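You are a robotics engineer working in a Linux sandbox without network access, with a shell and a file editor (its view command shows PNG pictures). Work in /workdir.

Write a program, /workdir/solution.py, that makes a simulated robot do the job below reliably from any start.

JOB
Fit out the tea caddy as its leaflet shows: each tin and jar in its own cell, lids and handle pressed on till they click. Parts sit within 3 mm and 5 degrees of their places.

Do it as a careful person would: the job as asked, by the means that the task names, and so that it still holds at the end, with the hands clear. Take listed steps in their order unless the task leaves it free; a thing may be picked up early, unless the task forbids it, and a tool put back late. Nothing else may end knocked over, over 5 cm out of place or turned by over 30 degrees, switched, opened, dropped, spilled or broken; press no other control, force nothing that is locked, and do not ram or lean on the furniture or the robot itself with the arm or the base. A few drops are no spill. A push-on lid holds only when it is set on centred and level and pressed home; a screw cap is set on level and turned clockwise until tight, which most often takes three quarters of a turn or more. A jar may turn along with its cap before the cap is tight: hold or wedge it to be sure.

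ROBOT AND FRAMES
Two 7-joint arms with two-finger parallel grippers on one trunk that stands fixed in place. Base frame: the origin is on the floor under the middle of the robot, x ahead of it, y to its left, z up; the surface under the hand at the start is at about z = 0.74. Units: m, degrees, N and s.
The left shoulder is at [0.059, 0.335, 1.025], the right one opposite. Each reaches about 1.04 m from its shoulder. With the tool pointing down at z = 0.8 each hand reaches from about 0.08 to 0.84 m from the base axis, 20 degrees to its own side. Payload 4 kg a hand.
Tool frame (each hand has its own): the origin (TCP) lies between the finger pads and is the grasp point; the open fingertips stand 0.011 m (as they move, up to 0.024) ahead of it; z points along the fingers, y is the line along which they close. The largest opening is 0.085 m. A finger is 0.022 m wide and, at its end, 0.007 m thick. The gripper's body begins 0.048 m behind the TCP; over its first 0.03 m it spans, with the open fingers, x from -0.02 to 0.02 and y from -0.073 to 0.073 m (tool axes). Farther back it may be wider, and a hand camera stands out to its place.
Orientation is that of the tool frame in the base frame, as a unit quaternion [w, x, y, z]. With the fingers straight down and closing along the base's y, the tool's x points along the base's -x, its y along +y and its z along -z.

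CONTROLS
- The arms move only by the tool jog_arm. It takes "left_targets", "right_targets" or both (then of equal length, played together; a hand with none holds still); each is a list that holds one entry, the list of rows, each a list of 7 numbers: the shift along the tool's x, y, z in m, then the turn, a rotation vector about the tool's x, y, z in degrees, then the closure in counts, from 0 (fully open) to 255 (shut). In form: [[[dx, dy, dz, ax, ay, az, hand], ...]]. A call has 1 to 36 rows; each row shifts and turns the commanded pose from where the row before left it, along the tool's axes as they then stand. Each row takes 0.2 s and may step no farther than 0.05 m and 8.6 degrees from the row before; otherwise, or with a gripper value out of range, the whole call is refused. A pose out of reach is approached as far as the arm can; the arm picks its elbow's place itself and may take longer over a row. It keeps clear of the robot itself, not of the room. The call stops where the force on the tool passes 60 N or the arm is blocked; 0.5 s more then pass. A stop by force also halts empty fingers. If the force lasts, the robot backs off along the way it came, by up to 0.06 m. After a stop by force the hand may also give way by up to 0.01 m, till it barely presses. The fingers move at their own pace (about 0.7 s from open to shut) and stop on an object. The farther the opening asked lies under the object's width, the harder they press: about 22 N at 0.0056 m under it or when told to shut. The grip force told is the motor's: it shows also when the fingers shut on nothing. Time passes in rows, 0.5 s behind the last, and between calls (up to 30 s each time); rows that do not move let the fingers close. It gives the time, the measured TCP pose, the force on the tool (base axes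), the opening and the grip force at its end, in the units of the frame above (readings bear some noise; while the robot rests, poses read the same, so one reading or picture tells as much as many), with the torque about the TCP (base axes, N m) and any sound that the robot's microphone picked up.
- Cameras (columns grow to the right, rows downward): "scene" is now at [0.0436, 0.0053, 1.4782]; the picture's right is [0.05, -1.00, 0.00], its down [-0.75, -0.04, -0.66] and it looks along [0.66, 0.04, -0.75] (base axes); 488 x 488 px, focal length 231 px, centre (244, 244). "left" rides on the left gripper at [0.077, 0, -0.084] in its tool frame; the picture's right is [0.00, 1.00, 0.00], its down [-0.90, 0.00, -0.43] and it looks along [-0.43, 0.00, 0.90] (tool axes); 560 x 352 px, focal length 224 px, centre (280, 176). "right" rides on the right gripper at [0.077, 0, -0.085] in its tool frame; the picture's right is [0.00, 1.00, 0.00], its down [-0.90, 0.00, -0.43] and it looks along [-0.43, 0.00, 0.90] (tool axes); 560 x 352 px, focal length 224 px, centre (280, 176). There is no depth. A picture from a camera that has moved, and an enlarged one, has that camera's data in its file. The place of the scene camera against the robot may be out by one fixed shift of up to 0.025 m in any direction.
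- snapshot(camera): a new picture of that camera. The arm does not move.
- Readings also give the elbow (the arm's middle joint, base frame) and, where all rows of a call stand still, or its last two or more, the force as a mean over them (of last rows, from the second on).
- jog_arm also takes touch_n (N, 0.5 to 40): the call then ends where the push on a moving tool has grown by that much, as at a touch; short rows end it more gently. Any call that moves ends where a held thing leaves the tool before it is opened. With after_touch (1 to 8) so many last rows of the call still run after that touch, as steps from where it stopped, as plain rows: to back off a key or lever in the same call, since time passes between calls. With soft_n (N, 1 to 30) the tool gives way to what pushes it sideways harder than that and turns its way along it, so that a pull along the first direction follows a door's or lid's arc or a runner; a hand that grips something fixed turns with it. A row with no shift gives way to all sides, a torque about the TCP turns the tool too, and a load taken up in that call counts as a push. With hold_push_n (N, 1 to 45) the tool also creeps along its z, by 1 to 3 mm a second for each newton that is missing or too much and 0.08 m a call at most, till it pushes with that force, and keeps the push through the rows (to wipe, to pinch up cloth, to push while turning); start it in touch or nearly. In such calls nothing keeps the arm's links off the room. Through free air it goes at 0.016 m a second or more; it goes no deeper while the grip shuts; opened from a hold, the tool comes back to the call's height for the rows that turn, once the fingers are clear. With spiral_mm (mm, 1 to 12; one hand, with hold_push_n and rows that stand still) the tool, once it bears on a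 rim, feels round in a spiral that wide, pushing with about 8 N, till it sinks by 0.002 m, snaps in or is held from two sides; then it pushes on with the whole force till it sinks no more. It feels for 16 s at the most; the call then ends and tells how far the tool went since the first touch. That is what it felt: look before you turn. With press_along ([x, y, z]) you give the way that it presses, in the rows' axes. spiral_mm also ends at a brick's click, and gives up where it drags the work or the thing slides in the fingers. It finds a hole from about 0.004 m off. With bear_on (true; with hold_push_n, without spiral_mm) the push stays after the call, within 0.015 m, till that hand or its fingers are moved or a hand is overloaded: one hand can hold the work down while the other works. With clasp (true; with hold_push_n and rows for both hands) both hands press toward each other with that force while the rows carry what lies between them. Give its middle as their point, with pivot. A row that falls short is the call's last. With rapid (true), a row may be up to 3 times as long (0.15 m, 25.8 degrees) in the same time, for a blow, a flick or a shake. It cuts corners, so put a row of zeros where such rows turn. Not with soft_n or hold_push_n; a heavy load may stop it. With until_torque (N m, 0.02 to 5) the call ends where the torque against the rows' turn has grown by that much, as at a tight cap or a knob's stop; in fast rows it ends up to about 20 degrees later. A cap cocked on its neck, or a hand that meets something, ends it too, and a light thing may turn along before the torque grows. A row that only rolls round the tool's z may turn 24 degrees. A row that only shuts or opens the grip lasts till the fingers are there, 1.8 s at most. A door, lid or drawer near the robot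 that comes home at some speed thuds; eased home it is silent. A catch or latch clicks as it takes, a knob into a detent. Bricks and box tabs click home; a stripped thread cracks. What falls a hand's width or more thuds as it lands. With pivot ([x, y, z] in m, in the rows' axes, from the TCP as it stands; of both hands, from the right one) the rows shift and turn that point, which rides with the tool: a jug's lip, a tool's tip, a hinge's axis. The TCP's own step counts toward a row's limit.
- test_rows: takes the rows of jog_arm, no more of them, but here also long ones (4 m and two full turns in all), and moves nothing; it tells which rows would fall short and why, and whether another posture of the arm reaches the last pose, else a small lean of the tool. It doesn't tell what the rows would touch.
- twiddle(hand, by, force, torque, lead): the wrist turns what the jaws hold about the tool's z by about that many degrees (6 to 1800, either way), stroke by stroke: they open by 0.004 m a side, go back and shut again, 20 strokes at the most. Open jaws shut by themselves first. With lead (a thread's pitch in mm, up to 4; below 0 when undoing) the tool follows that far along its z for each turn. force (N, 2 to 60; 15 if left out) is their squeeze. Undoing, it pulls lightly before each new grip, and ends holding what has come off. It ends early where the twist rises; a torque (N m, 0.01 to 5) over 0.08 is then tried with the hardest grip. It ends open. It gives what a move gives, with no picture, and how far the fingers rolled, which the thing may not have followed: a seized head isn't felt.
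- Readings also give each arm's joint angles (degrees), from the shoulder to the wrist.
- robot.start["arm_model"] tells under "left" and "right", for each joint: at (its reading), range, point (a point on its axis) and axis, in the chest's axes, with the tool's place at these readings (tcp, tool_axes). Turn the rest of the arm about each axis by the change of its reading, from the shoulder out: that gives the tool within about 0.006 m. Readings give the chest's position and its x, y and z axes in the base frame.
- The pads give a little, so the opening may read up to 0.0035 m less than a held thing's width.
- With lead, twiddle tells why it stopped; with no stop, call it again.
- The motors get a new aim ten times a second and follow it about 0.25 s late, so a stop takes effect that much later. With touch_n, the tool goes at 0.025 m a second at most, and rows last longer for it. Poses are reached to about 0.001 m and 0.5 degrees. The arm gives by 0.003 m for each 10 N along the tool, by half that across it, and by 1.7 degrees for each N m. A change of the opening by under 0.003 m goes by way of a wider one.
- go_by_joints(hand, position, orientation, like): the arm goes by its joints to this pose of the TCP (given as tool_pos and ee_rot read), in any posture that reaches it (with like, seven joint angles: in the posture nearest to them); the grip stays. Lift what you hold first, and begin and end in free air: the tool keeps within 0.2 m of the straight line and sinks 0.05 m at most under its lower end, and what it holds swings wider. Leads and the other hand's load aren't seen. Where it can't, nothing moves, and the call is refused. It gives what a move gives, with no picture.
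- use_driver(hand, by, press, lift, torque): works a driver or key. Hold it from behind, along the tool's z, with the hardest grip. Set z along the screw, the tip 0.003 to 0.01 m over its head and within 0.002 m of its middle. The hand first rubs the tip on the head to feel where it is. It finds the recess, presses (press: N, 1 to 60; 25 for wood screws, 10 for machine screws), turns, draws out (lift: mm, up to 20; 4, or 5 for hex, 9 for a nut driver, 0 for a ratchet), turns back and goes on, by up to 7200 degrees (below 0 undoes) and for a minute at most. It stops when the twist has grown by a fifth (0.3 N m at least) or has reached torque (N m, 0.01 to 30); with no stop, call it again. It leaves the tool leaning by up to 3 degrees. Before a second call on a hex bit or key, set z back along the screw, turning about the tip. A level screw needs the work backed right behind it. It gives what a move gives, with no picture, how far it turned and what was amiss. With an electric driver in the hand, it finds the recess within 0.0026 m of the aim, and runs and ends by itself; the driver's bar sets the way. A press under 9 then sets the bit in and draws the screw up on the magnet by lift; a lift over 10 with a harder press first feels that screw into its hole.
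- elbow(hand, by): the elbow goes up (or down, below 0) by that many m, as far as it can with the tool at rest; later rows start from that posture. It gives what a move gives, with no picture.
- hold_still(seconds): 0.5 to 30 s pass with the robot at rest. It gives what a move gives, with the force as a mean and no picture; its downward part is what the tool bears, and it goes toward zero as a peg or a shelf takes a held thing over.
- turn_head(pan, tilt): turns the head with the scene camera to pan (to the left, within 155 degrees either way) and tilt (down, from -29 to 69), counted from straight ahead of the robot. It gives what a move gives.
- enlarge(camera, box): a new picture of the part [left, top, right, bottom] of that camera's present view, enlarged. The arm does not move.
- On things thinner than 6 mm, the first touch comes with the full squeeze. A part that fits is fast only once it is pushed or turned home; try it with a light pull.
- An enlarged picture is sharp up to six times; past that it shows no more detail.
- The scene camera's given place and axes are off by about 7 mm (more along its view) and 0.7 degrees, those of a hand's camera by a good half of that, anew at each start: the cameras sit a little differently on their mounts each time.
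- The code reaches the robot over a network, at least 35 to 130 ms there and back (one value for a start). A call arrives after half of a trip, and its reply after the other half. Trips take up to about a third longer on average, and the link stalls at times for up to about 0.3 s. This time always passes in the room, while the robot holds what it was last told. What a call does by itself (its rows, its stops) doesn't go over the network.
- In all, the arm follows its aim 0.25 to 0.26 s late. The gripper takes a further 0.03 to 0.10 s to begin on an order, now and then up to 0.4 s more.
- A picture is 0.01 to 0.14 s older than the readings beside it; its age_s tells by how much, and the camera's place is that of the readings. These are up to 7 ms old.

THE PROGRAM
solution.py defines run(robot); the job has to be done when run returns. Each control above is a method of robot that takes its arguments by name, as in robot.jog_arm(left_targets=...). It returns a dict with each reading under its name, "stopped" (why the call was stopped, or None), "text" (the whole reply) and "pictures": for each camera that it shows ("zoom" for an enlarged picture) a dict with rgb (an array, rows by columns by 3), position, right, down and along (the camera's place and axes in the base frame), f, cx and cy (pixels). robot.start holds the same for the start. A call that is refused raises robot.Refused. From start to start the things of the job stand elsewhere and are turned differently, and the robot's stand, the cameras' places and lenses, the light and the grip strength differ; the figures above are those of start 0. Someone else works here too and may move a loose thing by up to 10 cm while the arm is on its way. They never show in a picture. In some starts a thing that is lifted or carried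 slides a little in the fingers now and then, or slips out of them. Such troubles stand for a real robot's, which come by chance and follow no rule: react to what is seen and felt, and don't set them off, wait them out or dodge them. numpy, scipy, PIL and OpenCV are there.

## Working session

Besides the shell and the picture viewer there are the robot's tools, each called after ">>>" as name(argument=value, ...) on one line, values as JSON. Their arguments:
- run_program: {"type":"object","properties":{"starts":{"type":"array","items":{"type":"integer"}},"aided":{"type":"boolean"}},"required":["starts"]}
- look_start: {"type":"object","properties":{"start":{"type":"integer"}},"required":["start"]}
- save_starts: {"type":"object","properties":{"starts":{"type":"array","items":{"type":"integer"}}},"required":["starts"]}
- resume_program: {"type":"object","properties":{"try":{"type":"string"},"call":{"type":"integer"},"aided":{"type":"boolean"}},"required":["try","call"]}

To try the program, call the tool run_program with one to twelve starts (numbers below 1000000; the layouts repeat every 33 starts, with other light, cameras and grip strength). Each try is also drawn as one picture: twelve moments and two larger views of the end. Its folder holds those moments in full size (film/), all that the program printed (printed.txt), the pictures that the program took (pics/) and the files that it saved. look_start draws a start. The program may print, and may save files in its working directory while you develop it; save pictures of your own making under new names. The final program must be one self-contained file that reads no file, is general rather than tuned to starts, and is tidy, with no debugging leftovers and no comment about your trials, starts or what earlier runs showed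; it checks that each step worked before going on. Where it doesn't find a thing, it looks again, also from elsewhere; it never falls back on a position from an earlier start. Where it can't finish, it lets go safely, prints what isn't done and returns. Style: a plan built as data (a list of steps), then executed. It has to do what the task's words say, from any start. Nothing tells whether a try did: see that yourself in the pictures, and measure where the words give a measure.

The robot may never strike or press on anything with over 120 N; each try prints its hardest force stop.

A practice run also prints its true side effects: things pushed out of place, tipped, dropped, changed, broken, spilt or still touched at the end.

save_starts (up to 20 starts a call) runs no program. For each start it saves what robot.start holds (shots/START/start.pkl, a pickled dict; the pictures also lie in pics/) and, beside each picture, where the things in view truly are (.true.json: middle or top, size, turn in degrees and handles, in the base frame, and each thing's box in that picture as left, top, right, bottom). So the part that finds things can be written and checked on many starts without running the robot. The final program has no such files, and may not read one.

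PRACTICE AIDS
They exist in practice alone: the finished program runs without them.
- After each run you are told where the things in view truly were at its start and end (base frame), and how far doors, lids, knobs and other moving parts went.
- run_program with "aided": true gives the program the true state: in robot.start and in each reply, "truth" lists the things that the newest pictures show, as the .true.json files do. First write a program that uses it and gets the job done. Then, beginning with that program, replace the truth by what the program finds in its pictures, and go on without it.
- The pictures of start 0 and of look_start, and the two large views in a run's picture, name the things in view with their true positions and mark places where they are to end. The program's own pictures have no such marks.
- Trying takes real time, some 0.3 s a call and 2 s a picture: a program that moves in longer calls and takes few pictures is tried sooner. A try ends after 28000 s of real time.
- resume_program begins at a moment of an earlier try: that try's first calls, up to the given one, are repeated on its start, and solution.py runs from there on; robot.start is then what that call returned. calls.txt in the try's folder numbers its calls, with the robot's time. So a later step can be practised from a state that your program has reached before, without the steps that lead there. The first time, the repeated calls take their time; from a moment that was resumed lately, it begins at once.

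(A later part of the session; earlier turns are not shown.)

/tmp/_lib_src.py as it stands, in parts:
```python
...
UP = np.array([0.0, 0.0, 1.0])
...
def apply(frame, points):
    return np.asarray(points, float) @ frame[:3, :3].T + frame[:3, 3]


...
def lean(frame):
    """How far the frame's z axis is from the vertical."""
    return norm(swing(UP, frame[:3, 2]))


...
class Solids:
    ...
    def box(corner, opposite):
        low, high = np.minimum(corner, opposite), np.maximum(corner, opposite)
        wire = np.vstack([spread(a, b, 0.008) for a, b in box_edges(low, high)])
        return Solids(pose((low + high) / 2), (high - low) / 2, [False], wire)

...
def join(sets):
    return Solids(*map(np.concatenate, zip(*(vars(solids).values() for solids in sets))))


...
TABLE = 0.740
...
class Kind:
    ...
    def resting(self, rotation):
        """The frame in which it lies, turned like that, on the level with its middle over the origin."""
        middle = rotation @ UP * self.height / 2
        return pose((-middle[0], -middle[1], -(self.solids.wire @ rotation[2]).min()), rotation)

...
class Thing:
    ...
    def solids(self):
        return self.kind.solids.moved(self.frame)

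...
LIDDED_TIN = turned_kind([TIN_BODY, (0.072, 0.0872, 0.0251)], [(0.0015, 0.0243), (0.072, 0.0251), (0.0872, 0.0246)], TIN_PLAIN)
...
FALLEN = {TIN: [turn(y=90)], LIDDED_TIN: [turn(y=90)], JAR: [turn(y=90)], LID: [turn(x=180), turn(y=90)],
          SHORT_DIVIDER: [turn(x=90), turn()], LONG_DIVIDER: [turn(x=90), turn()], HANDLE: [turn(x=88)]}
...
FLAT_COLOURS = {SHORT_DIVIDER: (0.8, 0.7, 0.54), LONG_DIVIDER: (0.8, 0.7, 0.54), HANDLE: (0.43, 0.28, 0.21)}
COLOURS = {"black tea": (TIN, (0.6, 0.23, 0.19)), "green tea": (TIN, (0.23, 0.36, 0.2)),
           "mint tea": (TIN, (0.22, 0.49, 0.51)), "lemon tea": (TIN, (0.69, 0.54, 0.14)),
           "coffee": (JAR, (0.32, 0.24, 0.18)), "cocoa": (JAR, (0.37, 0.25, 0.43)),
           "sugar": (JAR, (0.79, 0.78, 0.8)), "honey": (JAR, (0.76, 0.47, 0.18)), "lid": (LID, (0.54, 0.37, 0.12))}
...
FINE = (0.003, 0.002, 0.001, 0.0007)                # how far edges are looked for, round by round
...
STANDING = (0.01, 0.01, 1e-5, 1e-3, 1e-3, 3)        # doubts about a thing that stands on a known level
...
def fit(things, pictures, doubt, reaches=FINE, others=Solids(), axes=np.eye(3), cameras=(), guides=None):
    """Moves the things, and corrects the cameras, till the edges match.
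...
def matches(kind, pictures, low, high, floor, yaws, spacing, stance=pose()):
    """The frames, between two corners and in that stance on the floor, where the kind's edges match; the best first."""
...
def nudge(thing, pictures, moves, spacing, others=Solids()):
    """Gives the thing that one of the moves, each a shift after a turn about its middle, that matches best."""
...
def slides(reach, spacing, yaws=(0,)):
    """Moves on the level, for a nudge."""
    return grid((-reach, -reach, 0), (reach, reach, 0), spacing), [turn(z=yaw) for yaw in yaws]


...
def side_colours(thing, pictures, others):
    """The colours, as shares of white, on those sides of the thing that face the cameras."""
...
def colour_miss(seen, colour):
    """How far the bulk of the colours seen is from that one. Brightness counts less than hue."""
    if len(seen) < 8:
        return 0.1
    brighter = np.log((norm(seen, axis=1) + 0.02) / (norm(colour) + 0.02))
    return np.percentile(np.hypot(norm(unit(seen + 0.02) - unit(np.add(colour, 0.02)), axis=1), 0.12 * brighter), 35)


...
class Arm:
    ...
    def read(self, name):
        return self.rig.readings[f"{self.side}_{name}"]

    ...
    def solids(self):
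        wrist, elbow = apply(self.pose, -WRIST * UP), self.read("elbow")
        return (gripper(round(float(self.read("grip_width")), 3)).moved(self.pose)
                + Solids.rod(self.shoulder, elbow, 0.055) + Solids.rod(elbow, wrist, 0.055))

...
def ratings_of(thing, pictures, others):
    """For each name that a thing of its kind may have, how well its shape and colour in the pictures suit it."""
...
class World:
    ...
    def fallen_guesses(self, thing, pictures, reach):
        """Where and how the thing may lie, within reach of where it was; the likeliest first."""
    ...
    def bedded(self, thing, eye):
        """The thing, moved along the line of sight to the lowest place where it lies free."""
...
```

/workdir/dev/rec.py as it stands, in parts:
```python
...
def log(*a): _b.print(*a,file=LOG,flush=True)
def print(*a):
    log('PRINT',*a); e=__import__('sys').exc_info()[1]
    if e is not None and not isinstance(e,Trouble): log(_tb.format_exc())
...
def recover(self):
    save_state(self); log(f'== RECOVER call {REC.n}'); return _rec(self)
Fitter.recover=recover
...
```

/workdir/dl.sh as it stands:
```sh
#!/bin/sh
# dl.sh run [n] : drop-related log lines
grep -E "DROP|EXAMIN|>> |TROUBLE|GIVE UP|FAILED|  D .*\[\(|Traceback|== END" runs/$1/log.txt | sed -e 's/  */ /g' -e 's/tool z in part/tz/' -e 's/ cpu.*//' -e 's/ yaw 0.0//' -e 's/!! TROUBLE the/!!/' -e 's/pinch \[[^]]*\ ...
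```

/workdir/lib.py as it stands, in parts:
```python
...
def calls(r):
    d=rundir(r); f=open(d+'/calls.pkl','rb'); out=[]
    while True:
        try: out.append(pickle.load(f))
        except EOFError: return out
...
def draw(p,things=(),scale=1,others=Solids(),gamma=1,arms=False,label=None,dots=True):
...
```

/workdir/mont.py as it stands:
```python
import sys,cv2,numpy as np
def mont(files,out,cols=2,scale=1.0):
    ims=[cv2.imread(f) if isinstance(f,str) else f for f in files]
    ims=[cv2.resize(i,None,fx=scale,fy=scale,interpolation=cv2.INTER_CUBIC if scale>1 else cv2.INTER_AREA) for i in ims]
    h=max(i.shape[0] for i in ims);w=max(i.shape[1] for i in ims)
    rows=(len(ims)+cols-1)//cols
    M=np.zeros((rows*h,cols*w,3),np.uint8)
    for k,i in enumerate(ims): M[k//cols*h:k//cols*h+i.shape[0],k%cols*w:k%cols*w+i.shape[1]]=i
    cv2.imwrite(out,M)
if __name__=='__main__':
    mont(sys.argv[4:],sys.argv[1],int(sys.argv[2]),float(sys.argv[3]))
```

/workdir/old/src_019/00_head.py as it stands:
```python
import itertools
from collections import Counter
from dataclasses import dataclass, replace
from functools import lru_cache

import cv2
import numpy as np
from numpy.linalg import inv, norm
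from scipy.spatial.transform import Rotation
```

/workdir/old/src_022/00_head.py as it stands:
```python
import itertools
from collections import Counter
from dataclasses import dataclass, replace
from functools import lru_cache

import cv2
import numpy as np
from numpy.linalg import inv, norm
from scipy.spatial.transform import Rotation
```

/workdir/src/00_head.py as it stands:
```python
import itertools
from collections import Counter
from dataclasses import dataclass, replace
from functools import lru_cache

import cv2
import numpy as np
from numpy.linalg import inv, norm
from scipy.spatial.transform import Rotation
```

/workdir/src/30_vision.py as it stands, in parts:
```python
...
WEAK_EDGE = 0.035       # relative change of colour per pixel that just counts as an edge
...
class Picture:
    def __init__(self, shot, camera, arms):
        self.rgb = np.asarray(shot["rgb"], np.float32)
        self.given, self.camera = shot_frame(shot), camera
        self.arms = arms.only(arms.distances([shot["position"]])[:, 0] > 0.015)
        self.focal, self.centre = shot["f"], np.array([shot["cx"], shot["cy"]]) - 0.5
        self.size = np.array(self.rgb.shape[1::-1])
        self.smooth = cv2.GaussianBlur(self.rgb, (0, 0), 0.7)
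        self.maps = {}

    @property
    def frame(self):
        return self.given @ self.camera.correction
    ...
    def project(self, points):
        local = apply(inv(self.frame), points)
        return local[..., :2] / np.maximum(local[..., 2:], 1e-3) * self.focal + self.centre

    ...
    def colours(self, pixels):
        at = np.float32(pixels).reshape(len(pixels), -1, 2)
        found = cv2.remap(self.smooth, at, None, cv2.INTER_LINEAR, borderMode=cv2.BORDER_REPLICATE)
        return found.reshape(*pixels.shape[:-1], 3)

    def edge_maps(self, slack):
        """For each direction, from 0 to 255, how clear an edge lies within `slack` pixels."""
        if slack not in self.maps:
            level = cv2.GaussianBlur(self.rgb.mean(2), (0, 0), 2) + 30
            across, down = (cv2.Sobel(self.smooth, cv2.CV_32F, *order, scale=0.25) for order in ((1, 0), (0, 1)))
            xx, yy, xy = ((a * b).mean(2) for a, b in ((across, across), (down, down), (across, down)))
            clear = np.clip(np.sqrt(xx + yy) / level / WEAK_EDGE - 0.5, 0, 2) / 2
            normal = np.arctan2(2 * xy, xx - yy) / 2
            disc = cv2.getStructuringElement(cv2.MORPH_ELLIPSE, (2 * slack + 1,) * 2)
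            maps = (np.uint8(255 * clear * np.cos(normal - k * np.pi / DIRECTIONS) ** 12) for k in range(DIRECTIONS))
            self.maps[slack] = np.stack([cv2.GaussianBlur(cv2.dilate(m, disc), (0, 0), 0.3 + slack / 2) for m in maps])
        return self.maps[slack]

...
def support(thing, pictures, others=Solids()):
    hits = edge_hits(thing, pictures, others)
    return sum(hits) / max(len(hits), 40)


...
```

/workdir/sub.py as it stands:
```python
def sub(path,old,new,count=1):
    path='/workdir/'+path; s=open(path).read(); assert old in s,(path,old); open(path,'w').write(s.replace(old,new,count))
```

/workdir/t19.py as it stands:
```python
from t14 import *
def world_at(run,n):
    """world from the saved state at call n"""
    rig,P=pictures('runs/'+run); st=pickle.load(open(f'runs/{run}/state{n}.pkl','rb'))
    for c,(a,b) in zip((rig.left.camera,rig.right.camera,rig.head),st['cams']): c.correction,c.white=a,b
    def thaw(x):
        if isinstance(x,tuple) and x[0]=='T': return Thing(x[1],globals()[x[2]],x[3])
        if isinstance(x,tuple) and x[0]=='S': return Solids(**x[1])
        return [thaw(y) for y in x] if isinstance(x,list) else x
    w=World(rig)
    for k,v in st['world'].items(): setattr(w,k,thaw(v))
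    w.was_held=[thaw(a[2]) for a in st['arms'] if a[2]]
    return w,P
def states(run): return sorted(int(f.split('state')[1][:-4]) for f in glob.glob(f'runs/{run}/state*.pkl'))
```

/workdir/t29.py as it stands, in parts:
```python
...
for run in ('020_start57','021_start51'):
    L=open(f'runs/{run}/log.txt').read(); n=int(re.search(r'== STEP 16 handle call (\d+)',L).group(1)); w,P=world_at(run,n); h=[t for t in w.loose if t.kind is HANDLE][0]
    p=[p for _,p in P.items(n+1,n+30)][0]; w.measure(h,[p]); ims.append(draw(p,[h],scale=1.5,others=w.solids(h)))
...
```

View /workdir/v/a.png

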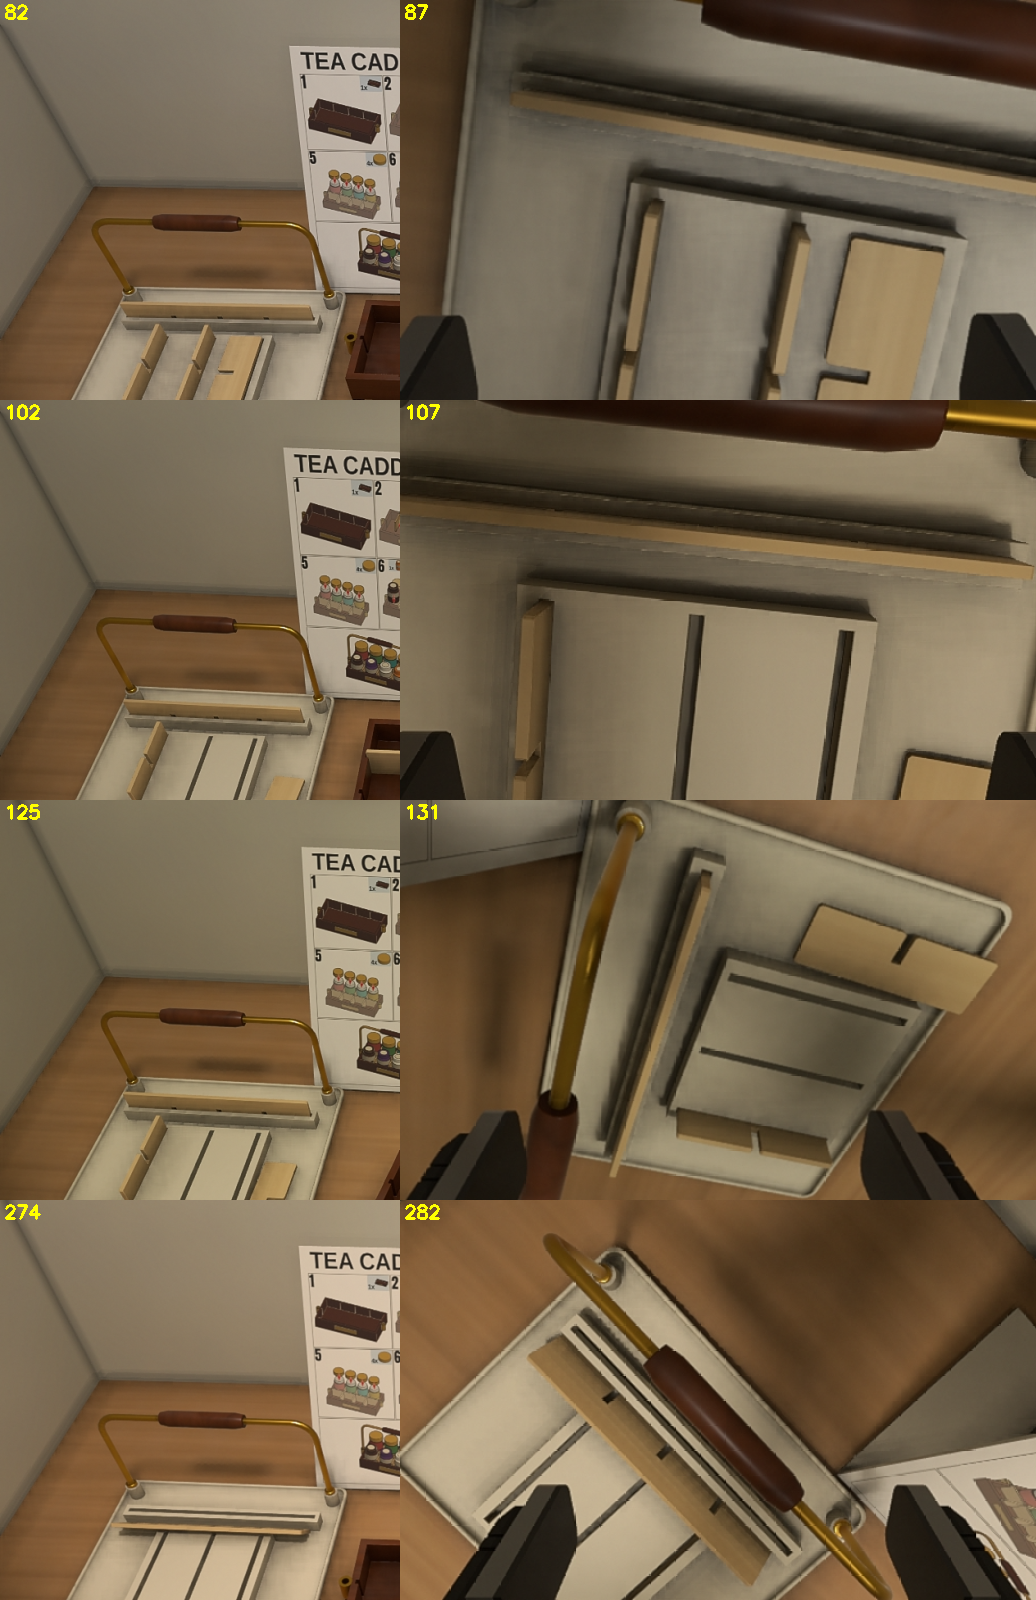

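```bash
cd /workdir && cat t14.py | head -30 | cut -c1-200; cat > bench.py <<'EOF'
"""recorded drops: cases() yields (run, call, world, P, lost thing, true centre, scene, first scene)"""
from t19 import *
def scene_calls(C,n):
    out=[]
    for k,nm,kw,r in C[n+1:]:
        if nm=='enlarge' and kw['camera']=='scene': out.append(k)
        elif out: break
    return out
def cases(prefixes,only=None):
    for run in sorted(os.path.basename(d) for p in prefixes for d in glob.glob(f'runs/{p}*')):
        L=open(f'runs/{run}/log.txt').read().split('\n'); C=None
        for i,l in enumerate(L):
            if l.startswith('== RECOVER') and 'slipped' in L[i-1]:
                n=int(l.split()[-1])
                if only and f'{run}:{n}' not in only: continue
                C=C or calls('runs/'+run); w,P=world_at(run,n); sc=scene_calls(C,n)
                if len(sc)!=6 or not w.was_held or w.lost: continue
                t=w.was_held[0]; known=[x.middle for x in w.loose+w.seated]+[apply(x.frame,UP*.08) for x in w.seated if x.kind is LIDDED_TIN]
                T={tuple(x['centre']):x for k in sc for x in C[k][3].get('truth') or [] if isinstance(x,dict) and 'centre' in x and t.name in x['name']}
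                T=[x for x in T.values() if min(norm(np.subtract(x['centre'],m)) for m in known)>.012]
                if not T: continue
                x=min(T,key=lambda x:norm(x['centre']-t.middle))
                yield run,n,w,P,t,x,sc,scene_calls(C,0)
EOF
cat > t37.py <<'EOF'
from bench import *
import time
for run,n,w,P,t,x,sc,first in cases(sys.argv[1:]):
    print(run,n,t.name,x['centre'],x['tilt'],(np.subtract(x['centre'],t.middle)[:2]*1000).round(),flush=True)
EOF
python t37.py 018 019 02 > /tmp/cases.txt; wc -l /tmp/cases.txt; awk '{print $3}' /tmp/cases.txt | sort | uniq -c | tr '\n' ' '; head -3 /tmp/cases.txt; grep -c . /dev/null; ./dl.sh 023_start87 60 | sed -n '8,30p'
```

```text
from lib import *
def load(run):
    rig,P=pictures('runs/'+run); f=sorted(glob.glob(f'runs/{run}/state*.pkl'),key=lambda f:int(f.split('state')[1][:-4]))[0]; st=pickle.load(open(f,'rb'))
    for c,(a,b) in zip((rig.left.camera,rig.right.camera,rig.head),st['cams']): c.correction,c.white=a,b
    return rig,P,st
if __name__=='__main__':
  for run,lo,hi in (('015_start2',100,171),('015_start0',110,205),('015_start1',140,200),('015_start3',150,215)):
    rig,P,st=load(run); f0=st['world']['trays'][1][3]
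    for n,p in P.items():
        if lo<n<hi:
            t=Thing('t',TRAY,f0)
            if sum(len(x[1]) for x in sights_of(t,[p],Solids()))<20: continue
            nudge(t,[p],slides(.06,.004,range(-30,31,2)),.004); fit([t],[p],STANDING,COARSE)
            if support(t,[p])>.5: print(run,n,((t.frame-f0)[:2,3]*1000).round(1),round(bearing(t.frame[:,0])-bearing(f0[:,0]),1),round(support(t,[p]),2))
132 /tmp/cases.txt
     11 black       9 cocoa       9 coffee      11 green       8 honey       9 lemon      21 lid      10 long      10 mint      24 short      10 sugar 018_start11 122 short divider [0.606, 0.396, 0.763] 90 [ -1. -23.]
018_start11 271 green tea [0.649, -0.055, 0.782] 0 [-0. -1.]
018_start11 333 mint tea [0.459, -0.154, 0.78] 90 [ -16. -204.]
0
 EXAMINE SD [684.3 356.9 800.6] 45 err [116.3 41.9 49.6] yaw -89.0 lean 45.0/90
 EXAMINED None
 EXAMINE SD [679.6 426.3 778.1] 45 err [ 74.6 -43.7 12.1] yaw 89.9 lean 45.0/0
 EXAMINED None
 EXAMINE SD [590.5 457.6 782.2] 0 err [-14.5 -12.4 16.2] yaw -0.0 lean 0.0/0
 EXAMINED None
 EXAMINE SD [746. 457. 765.6] 45 err [141. -13. -0.4] yaw 89.8 lean 45.0/0
 EXAMINED None
 EXAMINE SD [745.9 392.6 765.6] 45 err [140.9 -77.4 -0.4] yaw 89.8 lean 45.0/0
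 EXAMINED None
 EXAMINE SD [745.7 339.8 765.6] 45 err [177.7 24.8 14.6] yaw -89.2 lean 45.0/90
 EXAMINED None
 EXAMINE SD [785. 247.2 744.9] 90 err [217. -67.8 -6.1] yaw -88.2 lean 90.0/90
 EXAMINED None
 EXAMINE SD [571.7 308.5 757.4] 90 err [ 3.7 -6.5 6.4] yaw -3.2 lean 90.0/90
 EXAMINED None
 EXAMINE SD [626.6 244. 765.6] 45 err [ 58.6 -71. 14.6] yaw 0.3 lean 45.0/90
 EXAMINED None
 EXAMINE SD [655.3 424.2 742.4] 90 err [ 50.3 -45.8 -23.6] yaw 89.8 lean 90.0/0
 EXAMINED None
 EXAMINE SD [824.3 -10.1 744.9] 90 err [ 367.3 -142.1 -25.1] yaw -79.2 lean 90.0/0
 EXAMINED None
 EXAMINE SD [784. 53.6 744.9] 90 err [327. -78.4 -25.1] yaw 11.0 lean 90.0/0
```

```bash
cd /workdir && python - <<'EOF'
from sub import sub
sub('src/30_vision.py','''        self.maps = {}

    @property
    def frame(self):''','''        self.maps, self.heed = {}, 1.0

    @property
    def frame(self):''')
sub('src/30_vision.py','''    def edge_maps(self, slack):''','''    def since(self, before):
        """A copy in which a sweep heeds only what has changed since that picture from the same place."""
        earlier = before.colours((np.indices(self.size).T - self.centre) * before.focal / self.focal + before.centre)
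        change = norm(cv2.blur(self.smooth - earlier, (3, 3)), axis=2) / (earlier.mean(2) + 30)
        news = copy.copy(self)
        news.maps, news.heed = {}, np.clip(cv2.dilate(change, np.ones((5, 5))) / 0.07 - 1, 0, 1)
        return news

    def edge_maps(self, slack):''')
sub('src/30_vision.py','''            clear = np.clip(np.sqrt(xx + yy) / level / WEAK_EDGE - 0.5, 0, 2) / 2''','''            clear = self.heed * np.clip(np.sqrt(xx + yy) / level / WEAK_EDGE - 0.5, 0, 2) / 2''')
sub('src/00_head.py','import itertools','import copy\nimport itertools')
EOF
cat > t38.py <<'EOF'
from bench import *
ims=[]
for run,n,w,P,t,x,sc,first in cases([a.split(':')[0] for a in sys.argv[1:]],sys.argv[1:]):
    k=min(range(6),key=lambda k:norm(P[sc[k]].project(np.array(x['centre']))-P[sc[k]].size/2)); p=P[sc[k]].since(P[first[k]])
    ims.append(cv2.resize(np.vstack([p.rgb[:,:,::-1],p.rgb[:,:,::-1]*p.heed[...,None]]).astype(np.uint8),(300,600),interpolation=cv2.INTER_AREA))
cv2.imwrite('v/a.png',np.hstack(ims))
EOF
grep "023_start\(81\|82\|87\|86\|79\)" /tmp/cases.txt | grep "divider\|lid" | cut -c1-70
```

```text
023_start79 55 short divider [0.605, 0.35, 0.766] 0 [-1. -1.]
023_start79 164 short divider [0.603, 0.466, 0.781] 0 [  6. 128.]
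023_start79 262 long divider [0.674, 0.416, 0.76] 44 [15.  4.]
023_start81 72 short divider [0.605, 0.369, 0.763] 90 [-1. 21.]
023_start81 629 lid [0.841, -0.181, 0.748] 0 [ 13. -12.]
023_start82 92 short divider [0.551, 0.3, 0.751] 90 [-33.  52.]
023_start82 529 lid [0.431, -0.118, 0.748] 0 [-42. -82.]
023_start82 592 lid [0.664, -0.214, 0.753] 0 [ 59. -99.]
023_start86 126 short divider [0.549, 0.292, 0.753] 90 [10. 91.]
023_start86 243 long divider [0.599, 0.321, 0.761] 95 [11. 45.]
023_start86 696 lid [0.657, 0.106, 0.831] 0 [-1. -1.]
023_start86 1309 lid [0.413, 0.262, 0.748] 0 [5. 2.]
023_start86 1475 lid [0.656, 0.106, 0.83] 0 [-27. 542.]
023_start87 54 short divider [0.604, 0.35, 0.766] 0 [-1.  1.]
023_start87 115 short divider [0.568, 0.315, 0.751] 90 [-8. -5.]
023_start87 994 lid [0.456, -0.109, 0.748] 0 [   8. -118.]
```

```bash
cd /workdir && python t38.py 023_start79:262 023_start81:72 023_start87:115 023_start86:696
```

```text
(no output)
```

View /workdir/v/a.png

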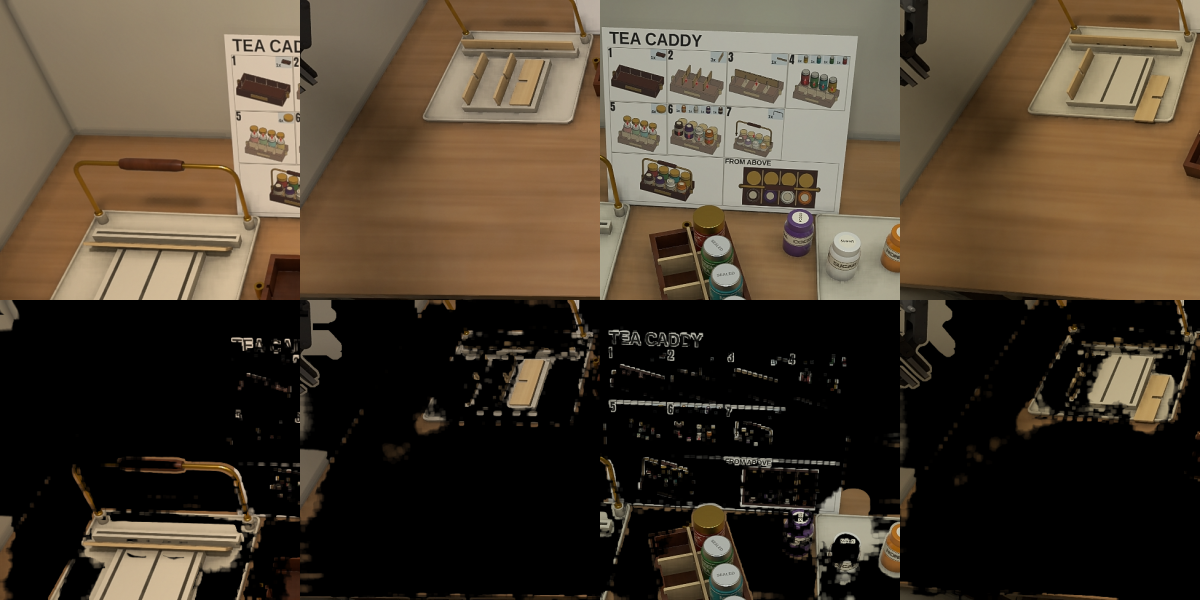

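```bash
cd /workdir && python - <<'EOF'
from sub import sub
sub('src/30_vision.py','''        change = norm(cv2.blur(self.smooth - earlier, (3, 3)), axis=2) / (earlier.mean(2) + 30)
''','''        nearest = np.clip(self.smooth, cv2.erode(earlier, None), cv2.dilate(earlier, None))
        change = norm(self.smooth - nearest, axis=2) / (earlier.mean(2) + 30)
''')
sub('src/30_vision.py','/ 0.07 - 1, 0, 1)','/ 0.06 - 1, 0, 1)')
EOF
cat > t39.py <<'EOF'
# rank of the true place among the head's guesses, plain and muted
from bench import *
import time
part,parts=map(int,sys.argv[1:3]); modes=sys.argv[3]
for i,(run,n,w,P,t,x,sc,first) in enumerate(cases(['018','019','02'])):
    if i%parts!=part: continue
    c=np.array(x['centre']); plain=x['tilt']<3 and c[2]-t.kind.height/2<.7475
    if plain and not t.flat or (t.flat and x['tilt']<3 and c[2]<.768 and c[2]>.764): continue
    scene=[P[k] for k in sc]; w.lost=[t]; out=[]; t0=time.process_time()
    for m in modes:
        pics=scene if m=='p' else [p.since(P[k]) for p,k in zip(scene,first)]; res=[]
        for reach in (.15,.5):
            g=w.fallen_guesses(t,pics,reach); ap=[a for k,a in enumerate(g) if all(norm(a.middle-o.middle)>.05 for o in g[:k])]
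            r=next((k for k,a in enumerate(ap) if norm(a.middle-c)<.05),None); res.append('-' if r is None else f'{r}({norm(ap[r].middle-c)*1000:.0f})')
            if r is not None and r<3: break
        out.append(m+' '+','.join(res))
    print(run[1:3]+'_'+run[9:],n,t.name[:5],x['tilt'],f'z{c[2]:.3f}',f'd{norm((c-t.middle)[:2])*1000:.0f}',*out,flush=True)
EOF
(timeout 570 python t39.py 0 2 pm > /tmp/r0.txt 2>&1 &  timeout 570 python t39.py 1 2 pm > /tmp/r1.txt 2>&1; wait); cat /tmp/r0.txt /tmp/r1.txt | wc -l;  cat /tmp/r0.txt /tmp/r1.txt | grep -v "p 0([0-9]*) m 0([0-9]*)$" | sort
```

```text
44
18_11 122 short 90 z0.763 d23 p -,- m -,5(39)
18_11 333 mint  90 z0.780 d204 p -,0(3) m -,0(3)
18_11 874 coffe 90 z0.764 d338 p -,3(34) m -,1(24)
18_12 2512 honey 90 z0.770 d228 p -,0(1) m -,0(1)
18_12 760 black 90 z0.765 d253 p -,0(5) m -,0(1)
18_14 197 long  90 z0.763 d24 p 1(2) m 0(2)
18_14 288 black 97 z0.773 d125 p 1(10) m 2(10)
18_14 58 short 84 z0.751 d31 p 4(12),6(12) m 1(12)
18_15 203 long  44 z0.760 d16 p 2(15) m 0(15)
18_15 579 lid 166 z0.754 d151 p 1(7) m 0(7)
18_15 916 sugar 90 z0.765 d155 p -,8(11) m -,0(1)
18_17 123 short 83 z0.753 d99 p 4(2),8(2) m 1(2)
18_18 135 short 90 z0.763 d88 p -,- m 3(37),13(33)
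18_18 474 lemon 90 z0.764 d207 p -,- m -,-
18_19 286 black 90 z0.765 d181 p -,0(3) m -,0(3)
18_19 59 short 85 z0.751 d41 p 2(2) m 1(2)
18_21 125 short 94 z0.753 d42 p 6(1),16(2) m 3(1),5(16)
```

```bash
cd /workdir && cat /tmp/r0.txt /tmp/r1.txt | grep -c "p 0([0-9]*) m 0([0-9]*)$"; tail -2 /tmp/r0.txt; grep -n "def since" -A9 src/30_vision.py; cat > t40.py <<'EOF'
# show the head's guesses for a case
from bench import *
ims=[]
for run,n,w,P,t,x,sc,first in cases([a.split(':')[0] for a in sys.argv[1:]],sys.argv[1:]):
    c=np.array(x['centre']); pics=[P[k].since(P[f]) for k,f in zip(sc,first)]; w.lost=[t]
    g=w.fallen_guesses(t,pics,.15 if norm((c-t.middle)[:2])<.15 else .5); ap=[a for k,a in enumerate(g) if all(norm(a.middle-o.middle)>.05 for o in g[:k])]
    p=min(pics,key=lambda p:norm(p.project(c)-p.size/2)); o=w.solids()
    print(run,n,[(round(lean(a.frame)),round(norm(a.middle-c)*1000),round(support(a,pics,o),2),round(ratings_of(a,pics,o)[t.name],2)) for a in g[:6]])
    u=p.project(c).astype(int); box=lambda im:cv2.getRectSubPix(im,(320,320),(float(u[0]*1.5),float(u[1]*1.5)))
    a=box(draw(p,ap[:2],1.5)); m=box(cv2.resize((p.rgb[:,:,::-1]*p.heed[...,None]).astype(np.uint8),None,fx=1.5,fy=1.5)); ims.append(np.vstack([a,m]))
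cv2.imwrite('v/a.png',np.hstack(ims))
EOF
python t40.py 018_start11:122 018_start18:135 018_start18:474 018_start21:125
```

```text
27
18_19 415 mint  90 z0.770 d110 p 0(1) m 0(1)
18_21 125 short 94 z0.753 d42 p 6(1),16(2) m 3(1),5(16)
78:    def since(self, before):
79-        """A copy in which a sweep heeds only what has changed since that picture from the same place."""
80-        earlier = before.colours((np.indices(self.size).T - self.centre) * before.focal / self.focal + before.centre)
81-        nearest = np.clip(self.smooth, cv2.erode(earlier, None), cv2.dilate(earlier, None))
82-        change = norm(self.smooth - nearest, axis=2) / (earlier.mean(2) + 30)
83-        news = copy.copy(self)
84-        news.maps, news.heed = {}, np.clip(cv2.dilate(change, np.ones((5, 5))) / 0.06 - 1, 0, 1)
85-        return news
86-
87-    def edge_maps(self, slack):
018_start11 122 [(45, 85, np.float64(0.96), np.float64(0.96)), (45, 101, np.float64(0.78), np.float64(0.78)), (45, 112, np.float64(0.61), np.float64(0.61)), (0, 55, np.float64(0.53), np.float64(0.53)), (45, 53, np.float64(0.52), np.float64(0.52)), (90, 64, np.float64(0.49), np.float64(0.49))]
018_start18 135 [(45, 267, np.float64(0.86), np.float64(0.71)), (0, 249, np.float64(0.73), np.float64(0.7)), (0, 256, np.float64(0.73), np.float64(0.7)), (0, 234, np.float64(0.7), np.float64(0.61)), (0, 248, np.float64(0.62), np.float64(0.58)), (45, 245, np.float64(0.58), np.float64(0.56))]
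018_start18 474 [(90, 124, np.float64(0.6), np.float64(0.56)), (90, 119, np.float64(0.67), np.float64(0.54)), (90, 54, np.float64(0.52), np.float64(0.47)), (90, 44, np.float64(0.51), np.float64(0.46)), (90, 122, np.float64(0.5), np.float64(0.45)), (90, 100, np.float64(0.48), np.float64(0.43))]
018_start18 135 [(45, 267, np.float64(0.86), np.float64(0.71)), (0, 249, np.float64(0.73), np.float64(0.7)), (0, 256, np.float64(0.73), np.float64(0.7)), (0, 234, np.float64(0.7), np.float64(0.61)), (0, 248, np.float64(0.62), np.float64(0.58)), (45, 245, np.float64(0.58), np.float64(0.56))]
018_start18 474 [(90, 124, np.float64(0.6), np.float64(0.56)), (90, 119, np.float64(0.67), np.float64(0.54)), (90, 54, np.float64(0.52), np.float64(0.47)), (90, 44, np.float64(0.51), np.float64(0.46)), (90, 122, np.float64(0.5), np.float64(0.45)), (90, 100, np.float64(0.48), np.float64(0.43))]
018_start21 125 [(0, 165, np.float64(0.88), np.float64(0.88)), (0, 167, np.float64(0.83), np.float64(0.83)), (0, 204, np.float64(0.8), np.float64(0.8)), (0, 204, np.float64(0.8), np.float64(0.8)), (45, 139, np.float64(0.81), np.float64(0.7)), (45, 145, np.float64(0.82), np.float64(0.67))]
```

View /workdir/v/a.png

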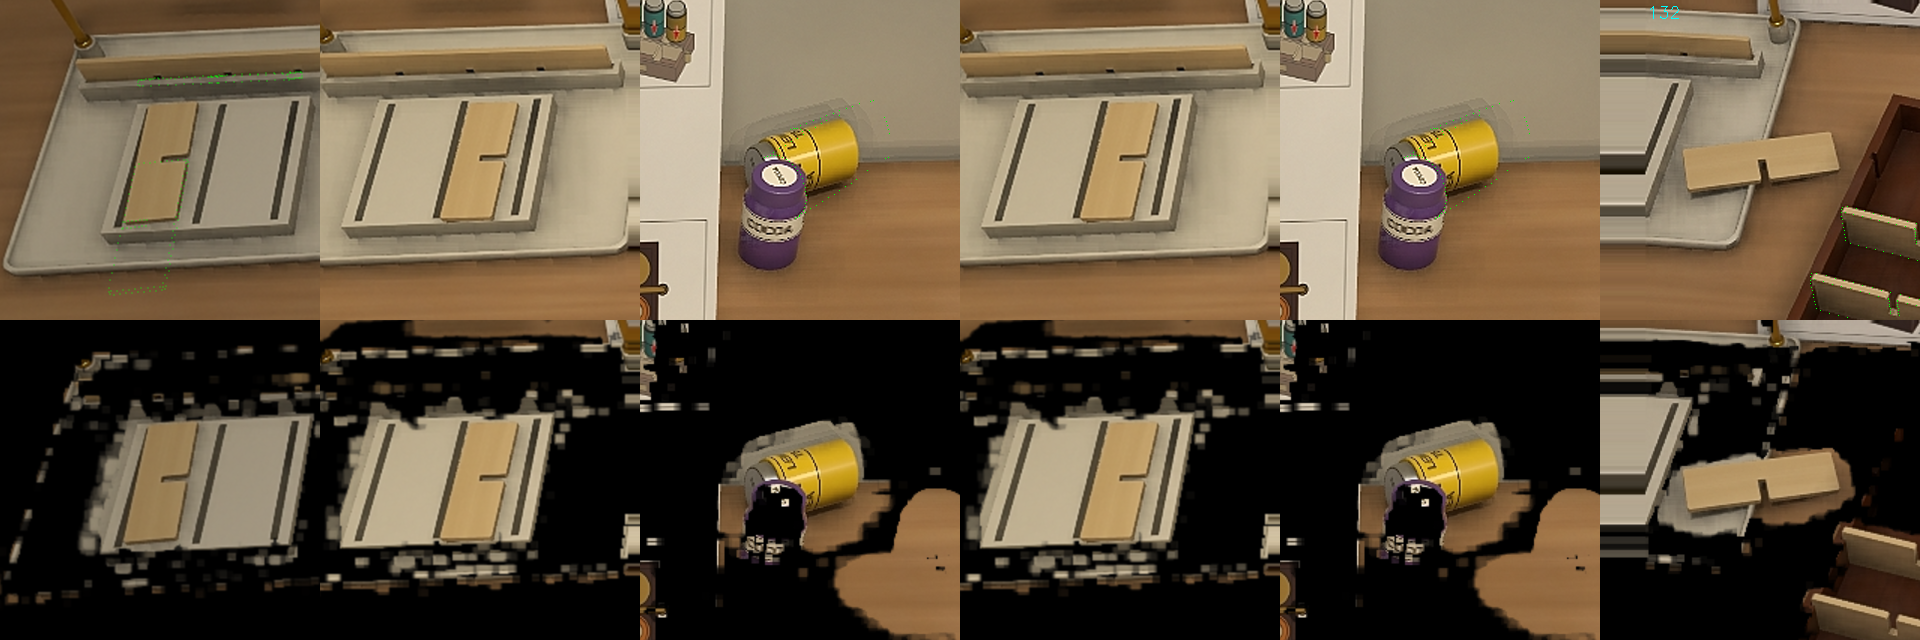

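```bash
cd /workdir && cat > t41.py <<'EOF'
from bench import *
for run,n,w,P,t,x,sc,first in cases(sorted({a.split(':')[0] for a in sys.argv[1:]}),sys.argv[1:]):
    c=np.array(x['centre']); pics=[P[k].since(P[f]) for k,f in zip(sc,first)]; w.lost=[t]; o=w.solids(); kind=t.kind
    step=np.degrees(0.007 / norm(np.ptp(kind.solids.wire, axis=0) / 2))
    for k,f in enumerate(itertools.islice(matches(kind,pics,c[:2]-.15,c[:2]+.15,TABLE+.01,np.arange(0,360,step),.005,kind.resting(FALLEN[kind][0])),30)):
        g=replace(t,frame=f)
        if norm(g.middle-c)<.04:
            b=w.bedded(g,pics[0].eye); e0=(b.middle-c)*1000; nudge(b,pics,slides(.012,.003,(-step,-step/2,0,step/2,step)),.003,o); e1=(b.middle-c)*1000; fit([b],pics,STANDING,FINE[:3],o)
            s=side_colours(b,pics,o); print(run,k,((g.middle-c)*1000).round(),e0.round(),e1.round(),((b.middle-c)*1000).round(),round(support(b,pics,o),2),len(s),np.median(s,0).round(2),round(colour_miss(s,FLAT_COLOURS.get(kind) or COLOURS[t.name][1]),2))
EOF
python t41.py 018_start11:122 018_start18:135 023_start81:72 018_start18:474; grep -h "centre\|'size'" /dev/null; python - <<'EOF'
from lib import *
C=calls('runs/023_start81'); print([x for x in C[82][3]['truth'] if 'short' in x['name']][0]); print([x for x in C[82][3]['truth'] if isinstance(x,dict) and x.get('tilt')==90])
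EOF
```

```text
018_start11 0 [  7.   2. -11.] [ 16.   8. -21.] [ 16.   8. -21.] [ 16.   8. -21.] 0.0 0 [nan nan nan] 0.1
018_start11 1 [  7. -18. -11.] [ 16. -12. -21.] [ 16. -12. -21.] [ 16. -12. -21.] 0.0 0 [nan nan nan] 0.1
018_start11 6 [ -8.   3. -11.] [  0.   8. -21.] [  0.   8. -21.] [  0.   8. -21.] 0.0 0 [nan nan nan] 0.1
018_start11 10 [-33.   2. -11.] [-25.   8. -21.] [-25.   8. -21.] [-25.   7. -21.] 0.05 3 [0.8  0.79 0.78] 0.1
018_start11 16 [ -8. -38. -11.] [  0. -33. -21.] [  0. -33. -21.] [  0. -33. -21.] 0.0 0 [nan nan nan] 0.1
018_start11 20 [ 22.   2. -11.] [ 31.   8. -21.] [ 31.   8. -21.] [ 31.   8. -21.] 0.0 0 [nan nan nan] 0.1
018_start11 21 [ 37.   7. -11.] [ 46.  13. -21.] [ 46.  13. -21.] [ 46.  13. -21.] 0.0 0 [nan nan nan] 0.1
018_start11 25 [ 17. -33. -11.] [ 26. -27. -21.] [ 26. -27. -21.] [ 26. -27. -21.] 0.0 0 [nan nan nan] 0.1
018_start11 29 [ 12.  17. -11.] [ 21.  23. -21.] [ 21.  23. -21.] [ 21.  23. -21.] 0.0 0 [nan nan nan] 0.1
018_start18 0 [ 12.   8. -11.] [ 21.  12. -21.] [ 21.  12. -21.] [ 21.  12. -21.] 0.0 0 [nan nan nan] 0.1
018_start18 1 [ 12. -13. -11.] [ 21.  -8. -21.] [ 21.  -8. -21.] [ 21.  -8. -21.] 0.0 0 [nan nan nan] 0.1
018_start18 3 [ -3.   8. -11.] [  6.  12. -21.] [  6.  12. -21.] [  6.  12. -21.] 0.0 0 [nan nan nan] 0.1
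018_start18 6 [ 12. -28. -11.] [ 21. -23. -21.] [ 21. -23. -21.] [ 21. -23. -21.] 0.0 0 [nan nan nan] 0.1
018_start18 7 [-23.   8. -11.] [-14.  12. -21.] [-20.  18. -21.] [-20.  21. -21.] 0.05 6 [0.79 0.78 0.78] 0.1
018_start18 8 [ -3. -23. -11.] [  6. -18. -21.] [  6. -18. -21.] [  6. -18. -21.] 0.0 0 [nan nan nan] 0.1
018_start18 13 [ -3.  -8. -11.] [  6.  -3. -21.] [  6.  -3. -21.] [  6.  -3. -21.] 0.05 0 [nan nan nan] 0.1
018_start18 17 [-23. -13. -11.] [-14.  -8. -21.] [ -2. -14. -21.] [ -0. -13. -21.] 0.22 0 [nan nan nan] 0.1
018_start18 18 [ 27.  -8. -11.] [ 36.  -3. -21.] [ 36.  -3. -21.] [ 36.  -3. -21.] 0.0 0 [nan nan nan] 0.1
018_start18 22 [-18.  28. -11.] [ -9.  33. -21.] [ -9.  33. -21.] [ -9.  33. -21.] 0.0 0 [nan nan nan] 0.1
018_start18 26 [ 27.   8. -11.] [ 36.  12. -21.] [ 36.  12. -21.] [ 36.  12. -21.] 0.0 0 [nan nan nan] 0.1
018_start18 27 [ 22.  28. -11.] [ 31.  33. -21.] [ 31.  33. -21.] [ 31.  33. -21.] 0.0 0 [nan nan nan] 0.1
018_start18 28 [ -3.  28. -11.] [  6.  33. -21.] [  6.  33. -21.] [  6.  33. -21.] 0.0 0 [nan nan nan] 0.1
018_start18 0 [  7. -33.  10.] [-28. -22.  35.] [-31. -22.  35.] [-32. -23.  35.] 0.58 89 [0.92 0.81 0.27] 0.08
018_start18 1 [-8. 17. 10.] [-91.  38.  70.] [-91.  41.  70.] [-89.  41.  70.] 0.55 176 [0.76 0.75 0.58] 0.21
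018_start18 2 [-18.  -8.  10.] [-100.   15.   70.] [-103.   15.   70.] [-103.   16.   70.] 0.55 116 [1.07 0.92 0.22] 0.08
018_start18 3 [ -3. -18.  10.] [-30. -10.  30.] [-36.   2.  30.] [-38.   2.  30.] 0.62 106 [1.05 0.91 0.24] 0.08
018_start18 4 [-8. 32. 10.] [-91.  52.  70.] [-91.  43.  70.] [-93.  43.  70.] 0.53 176 [0.76 0.75 0.58] 0.26
018_start18 6 [ 17. -18.  10.] [-68.   6.  70.] [-62.  12.  70.] [-60.  12.  70.] 0.34 118 [0.79 0.78 0.74] 0.44
018_start18 8 [-33. -18.  10.] [-29. -18.   8.] [-17. -12.   8.] [-17. -12.   8.] 0.52 112 [1.07 0.93 0.22] 0.08
018_start18 9 [ -8. -38.  10.] [-21. -33.  20.] [-12. -30.  20.] [-13. -31.  20.] 0.71 88 [0.94 0.81 0.27] 0.08
018_start18 10 [-3.  3. 10.] [-86.  24.  70.] [-98.  21.  70.] [-98.  21.  70.] 0.57 127 [1.07 0.93 0.25] 0.08
018_start18 13 [12. -3. 10.] [-72.  20.  70.] [-63.  14.  70.] [-63.  14.  70.] 0.41 122 [0.78 0.77 0.73] 0.42
018_start18 14 [27. -3. 10.] [-59.  20.  70.] [-56.  26.  70.] [-55.  25.  70.] 0.37 159 [0.82 0.82 0.78] 0.45
018_start18 15 [-18. -23.  10.] [-35. -18.  23.] [-23. -15.  23.] [-24. -14.  23.] 0.42 112 [1.1  0.95 0.38] 0.1
018_start18 18 [32. 17. 10.] [-54.  38.  70.] [-54.  41.  70.] [-55.  40.  70.] 0.45 176 [0.81 0.81 0.81] 0.45
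018_start18 23 [12. 13. 10.] [-72.  33.  70.] [-84.  39.  70.] [-85.  39.  70.] 0.55 176 [0.76 0.75 0.58] 0.3
018_start18 24 [-23.   8.  10.] [-104.   29.   70.] [-98.  23.  70.] [-99.  23.  70.] 0.49 132 [1.05 0.9  0.26] 0.09
023_start81 0 [  7.   3. -11.] [ 16.   8. -21.] [ 16.   8. -21.] [ 16.   8. -21.] 0.0 0 [nan nan nan] 0.1
023_start81 2 [ 22.   7. -11.] [ 31.  13. -21.] [ 31.  13. -21.] [ 31.  13. -21.] 0.0 0 [nan nan nan] 0.1
023_start81 3 [ -8.   3. -11.] [  1.   8. -21.] [  1.   8. -21.] [  1.   8. -21.] 0.0 0 [nan nan nan] 0.1
023_start81 7 [-38.   3. -11.] [-47.  -4.   2.] [-59.  -4.   2.] [-58.  -2.   2.] 0.59 39 [0.97 0.86 0.69] 0.03
023_start81 8 [  7.  22. -11.] [ 16.  28. -21.] [ 16.  28. -21.] [ 16.  28. -21.] 0.0 0 [nan nan nan] 0.1
023_start81 9 [-23.   3. -11.] [-15.   8. -21.] [ -6.  -1. -21.] [ -6.  -2. -21.] 0.12 0 [nan nan nan] 0.1
023_start81 10 [  7. -13. -11.] [ 16.  -7. -21.] [ 16.  -7. -21.] [ 16.  -7. -21.] 0.0 0 [nan nan nan] 0.1
023_start81 12 [ 37.   7. -11.] [ 46.  13. -21.] [ 46.  13. -21.] [ 46.  13. -21.] 0.0 0 [nan nan nan] 0.1
023_start81 13 [ 27.  -8. -11.] [ 36.  -2. -21.] [ 36.  -2. -21.] [ 36.  -2. -21.] 0.0 0 [nan nan nan] 0.1
023_start81 29 [-13. -13. -11.] [ -5.  -7. -21.] [ -2. -16. -21.] [ -2. -16. -21.] 0.0 0 [nan nan nan] 0.1
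{'name': 'short divider', 'centre': [0.605, 0.47, 0.766], 'size': [0.12, 0.005, 0.04], 'yaw': 0.0, 'tilt': 0, 'foot_top_z': [0.746, 0.786]}
[{'name': 'short divider', 'centre': [0.605, 0.369, 0.763], 'size': [0.12, 0.005, 0.04], 'yaw': 0.0, 'tilt': 90, 'foot_top_z': [0.761, 0.766]}]
numpy/_core/fromnumeric.py:3860: RuntimeWarning: Mean of empty slice.
  return _methods._mean(a, axis=axis, dtype=dtype,
numpy/_core/_methods.py:136: RuntimeWarning: invalid value encountered in divide
  ret = um.true_divide(
```

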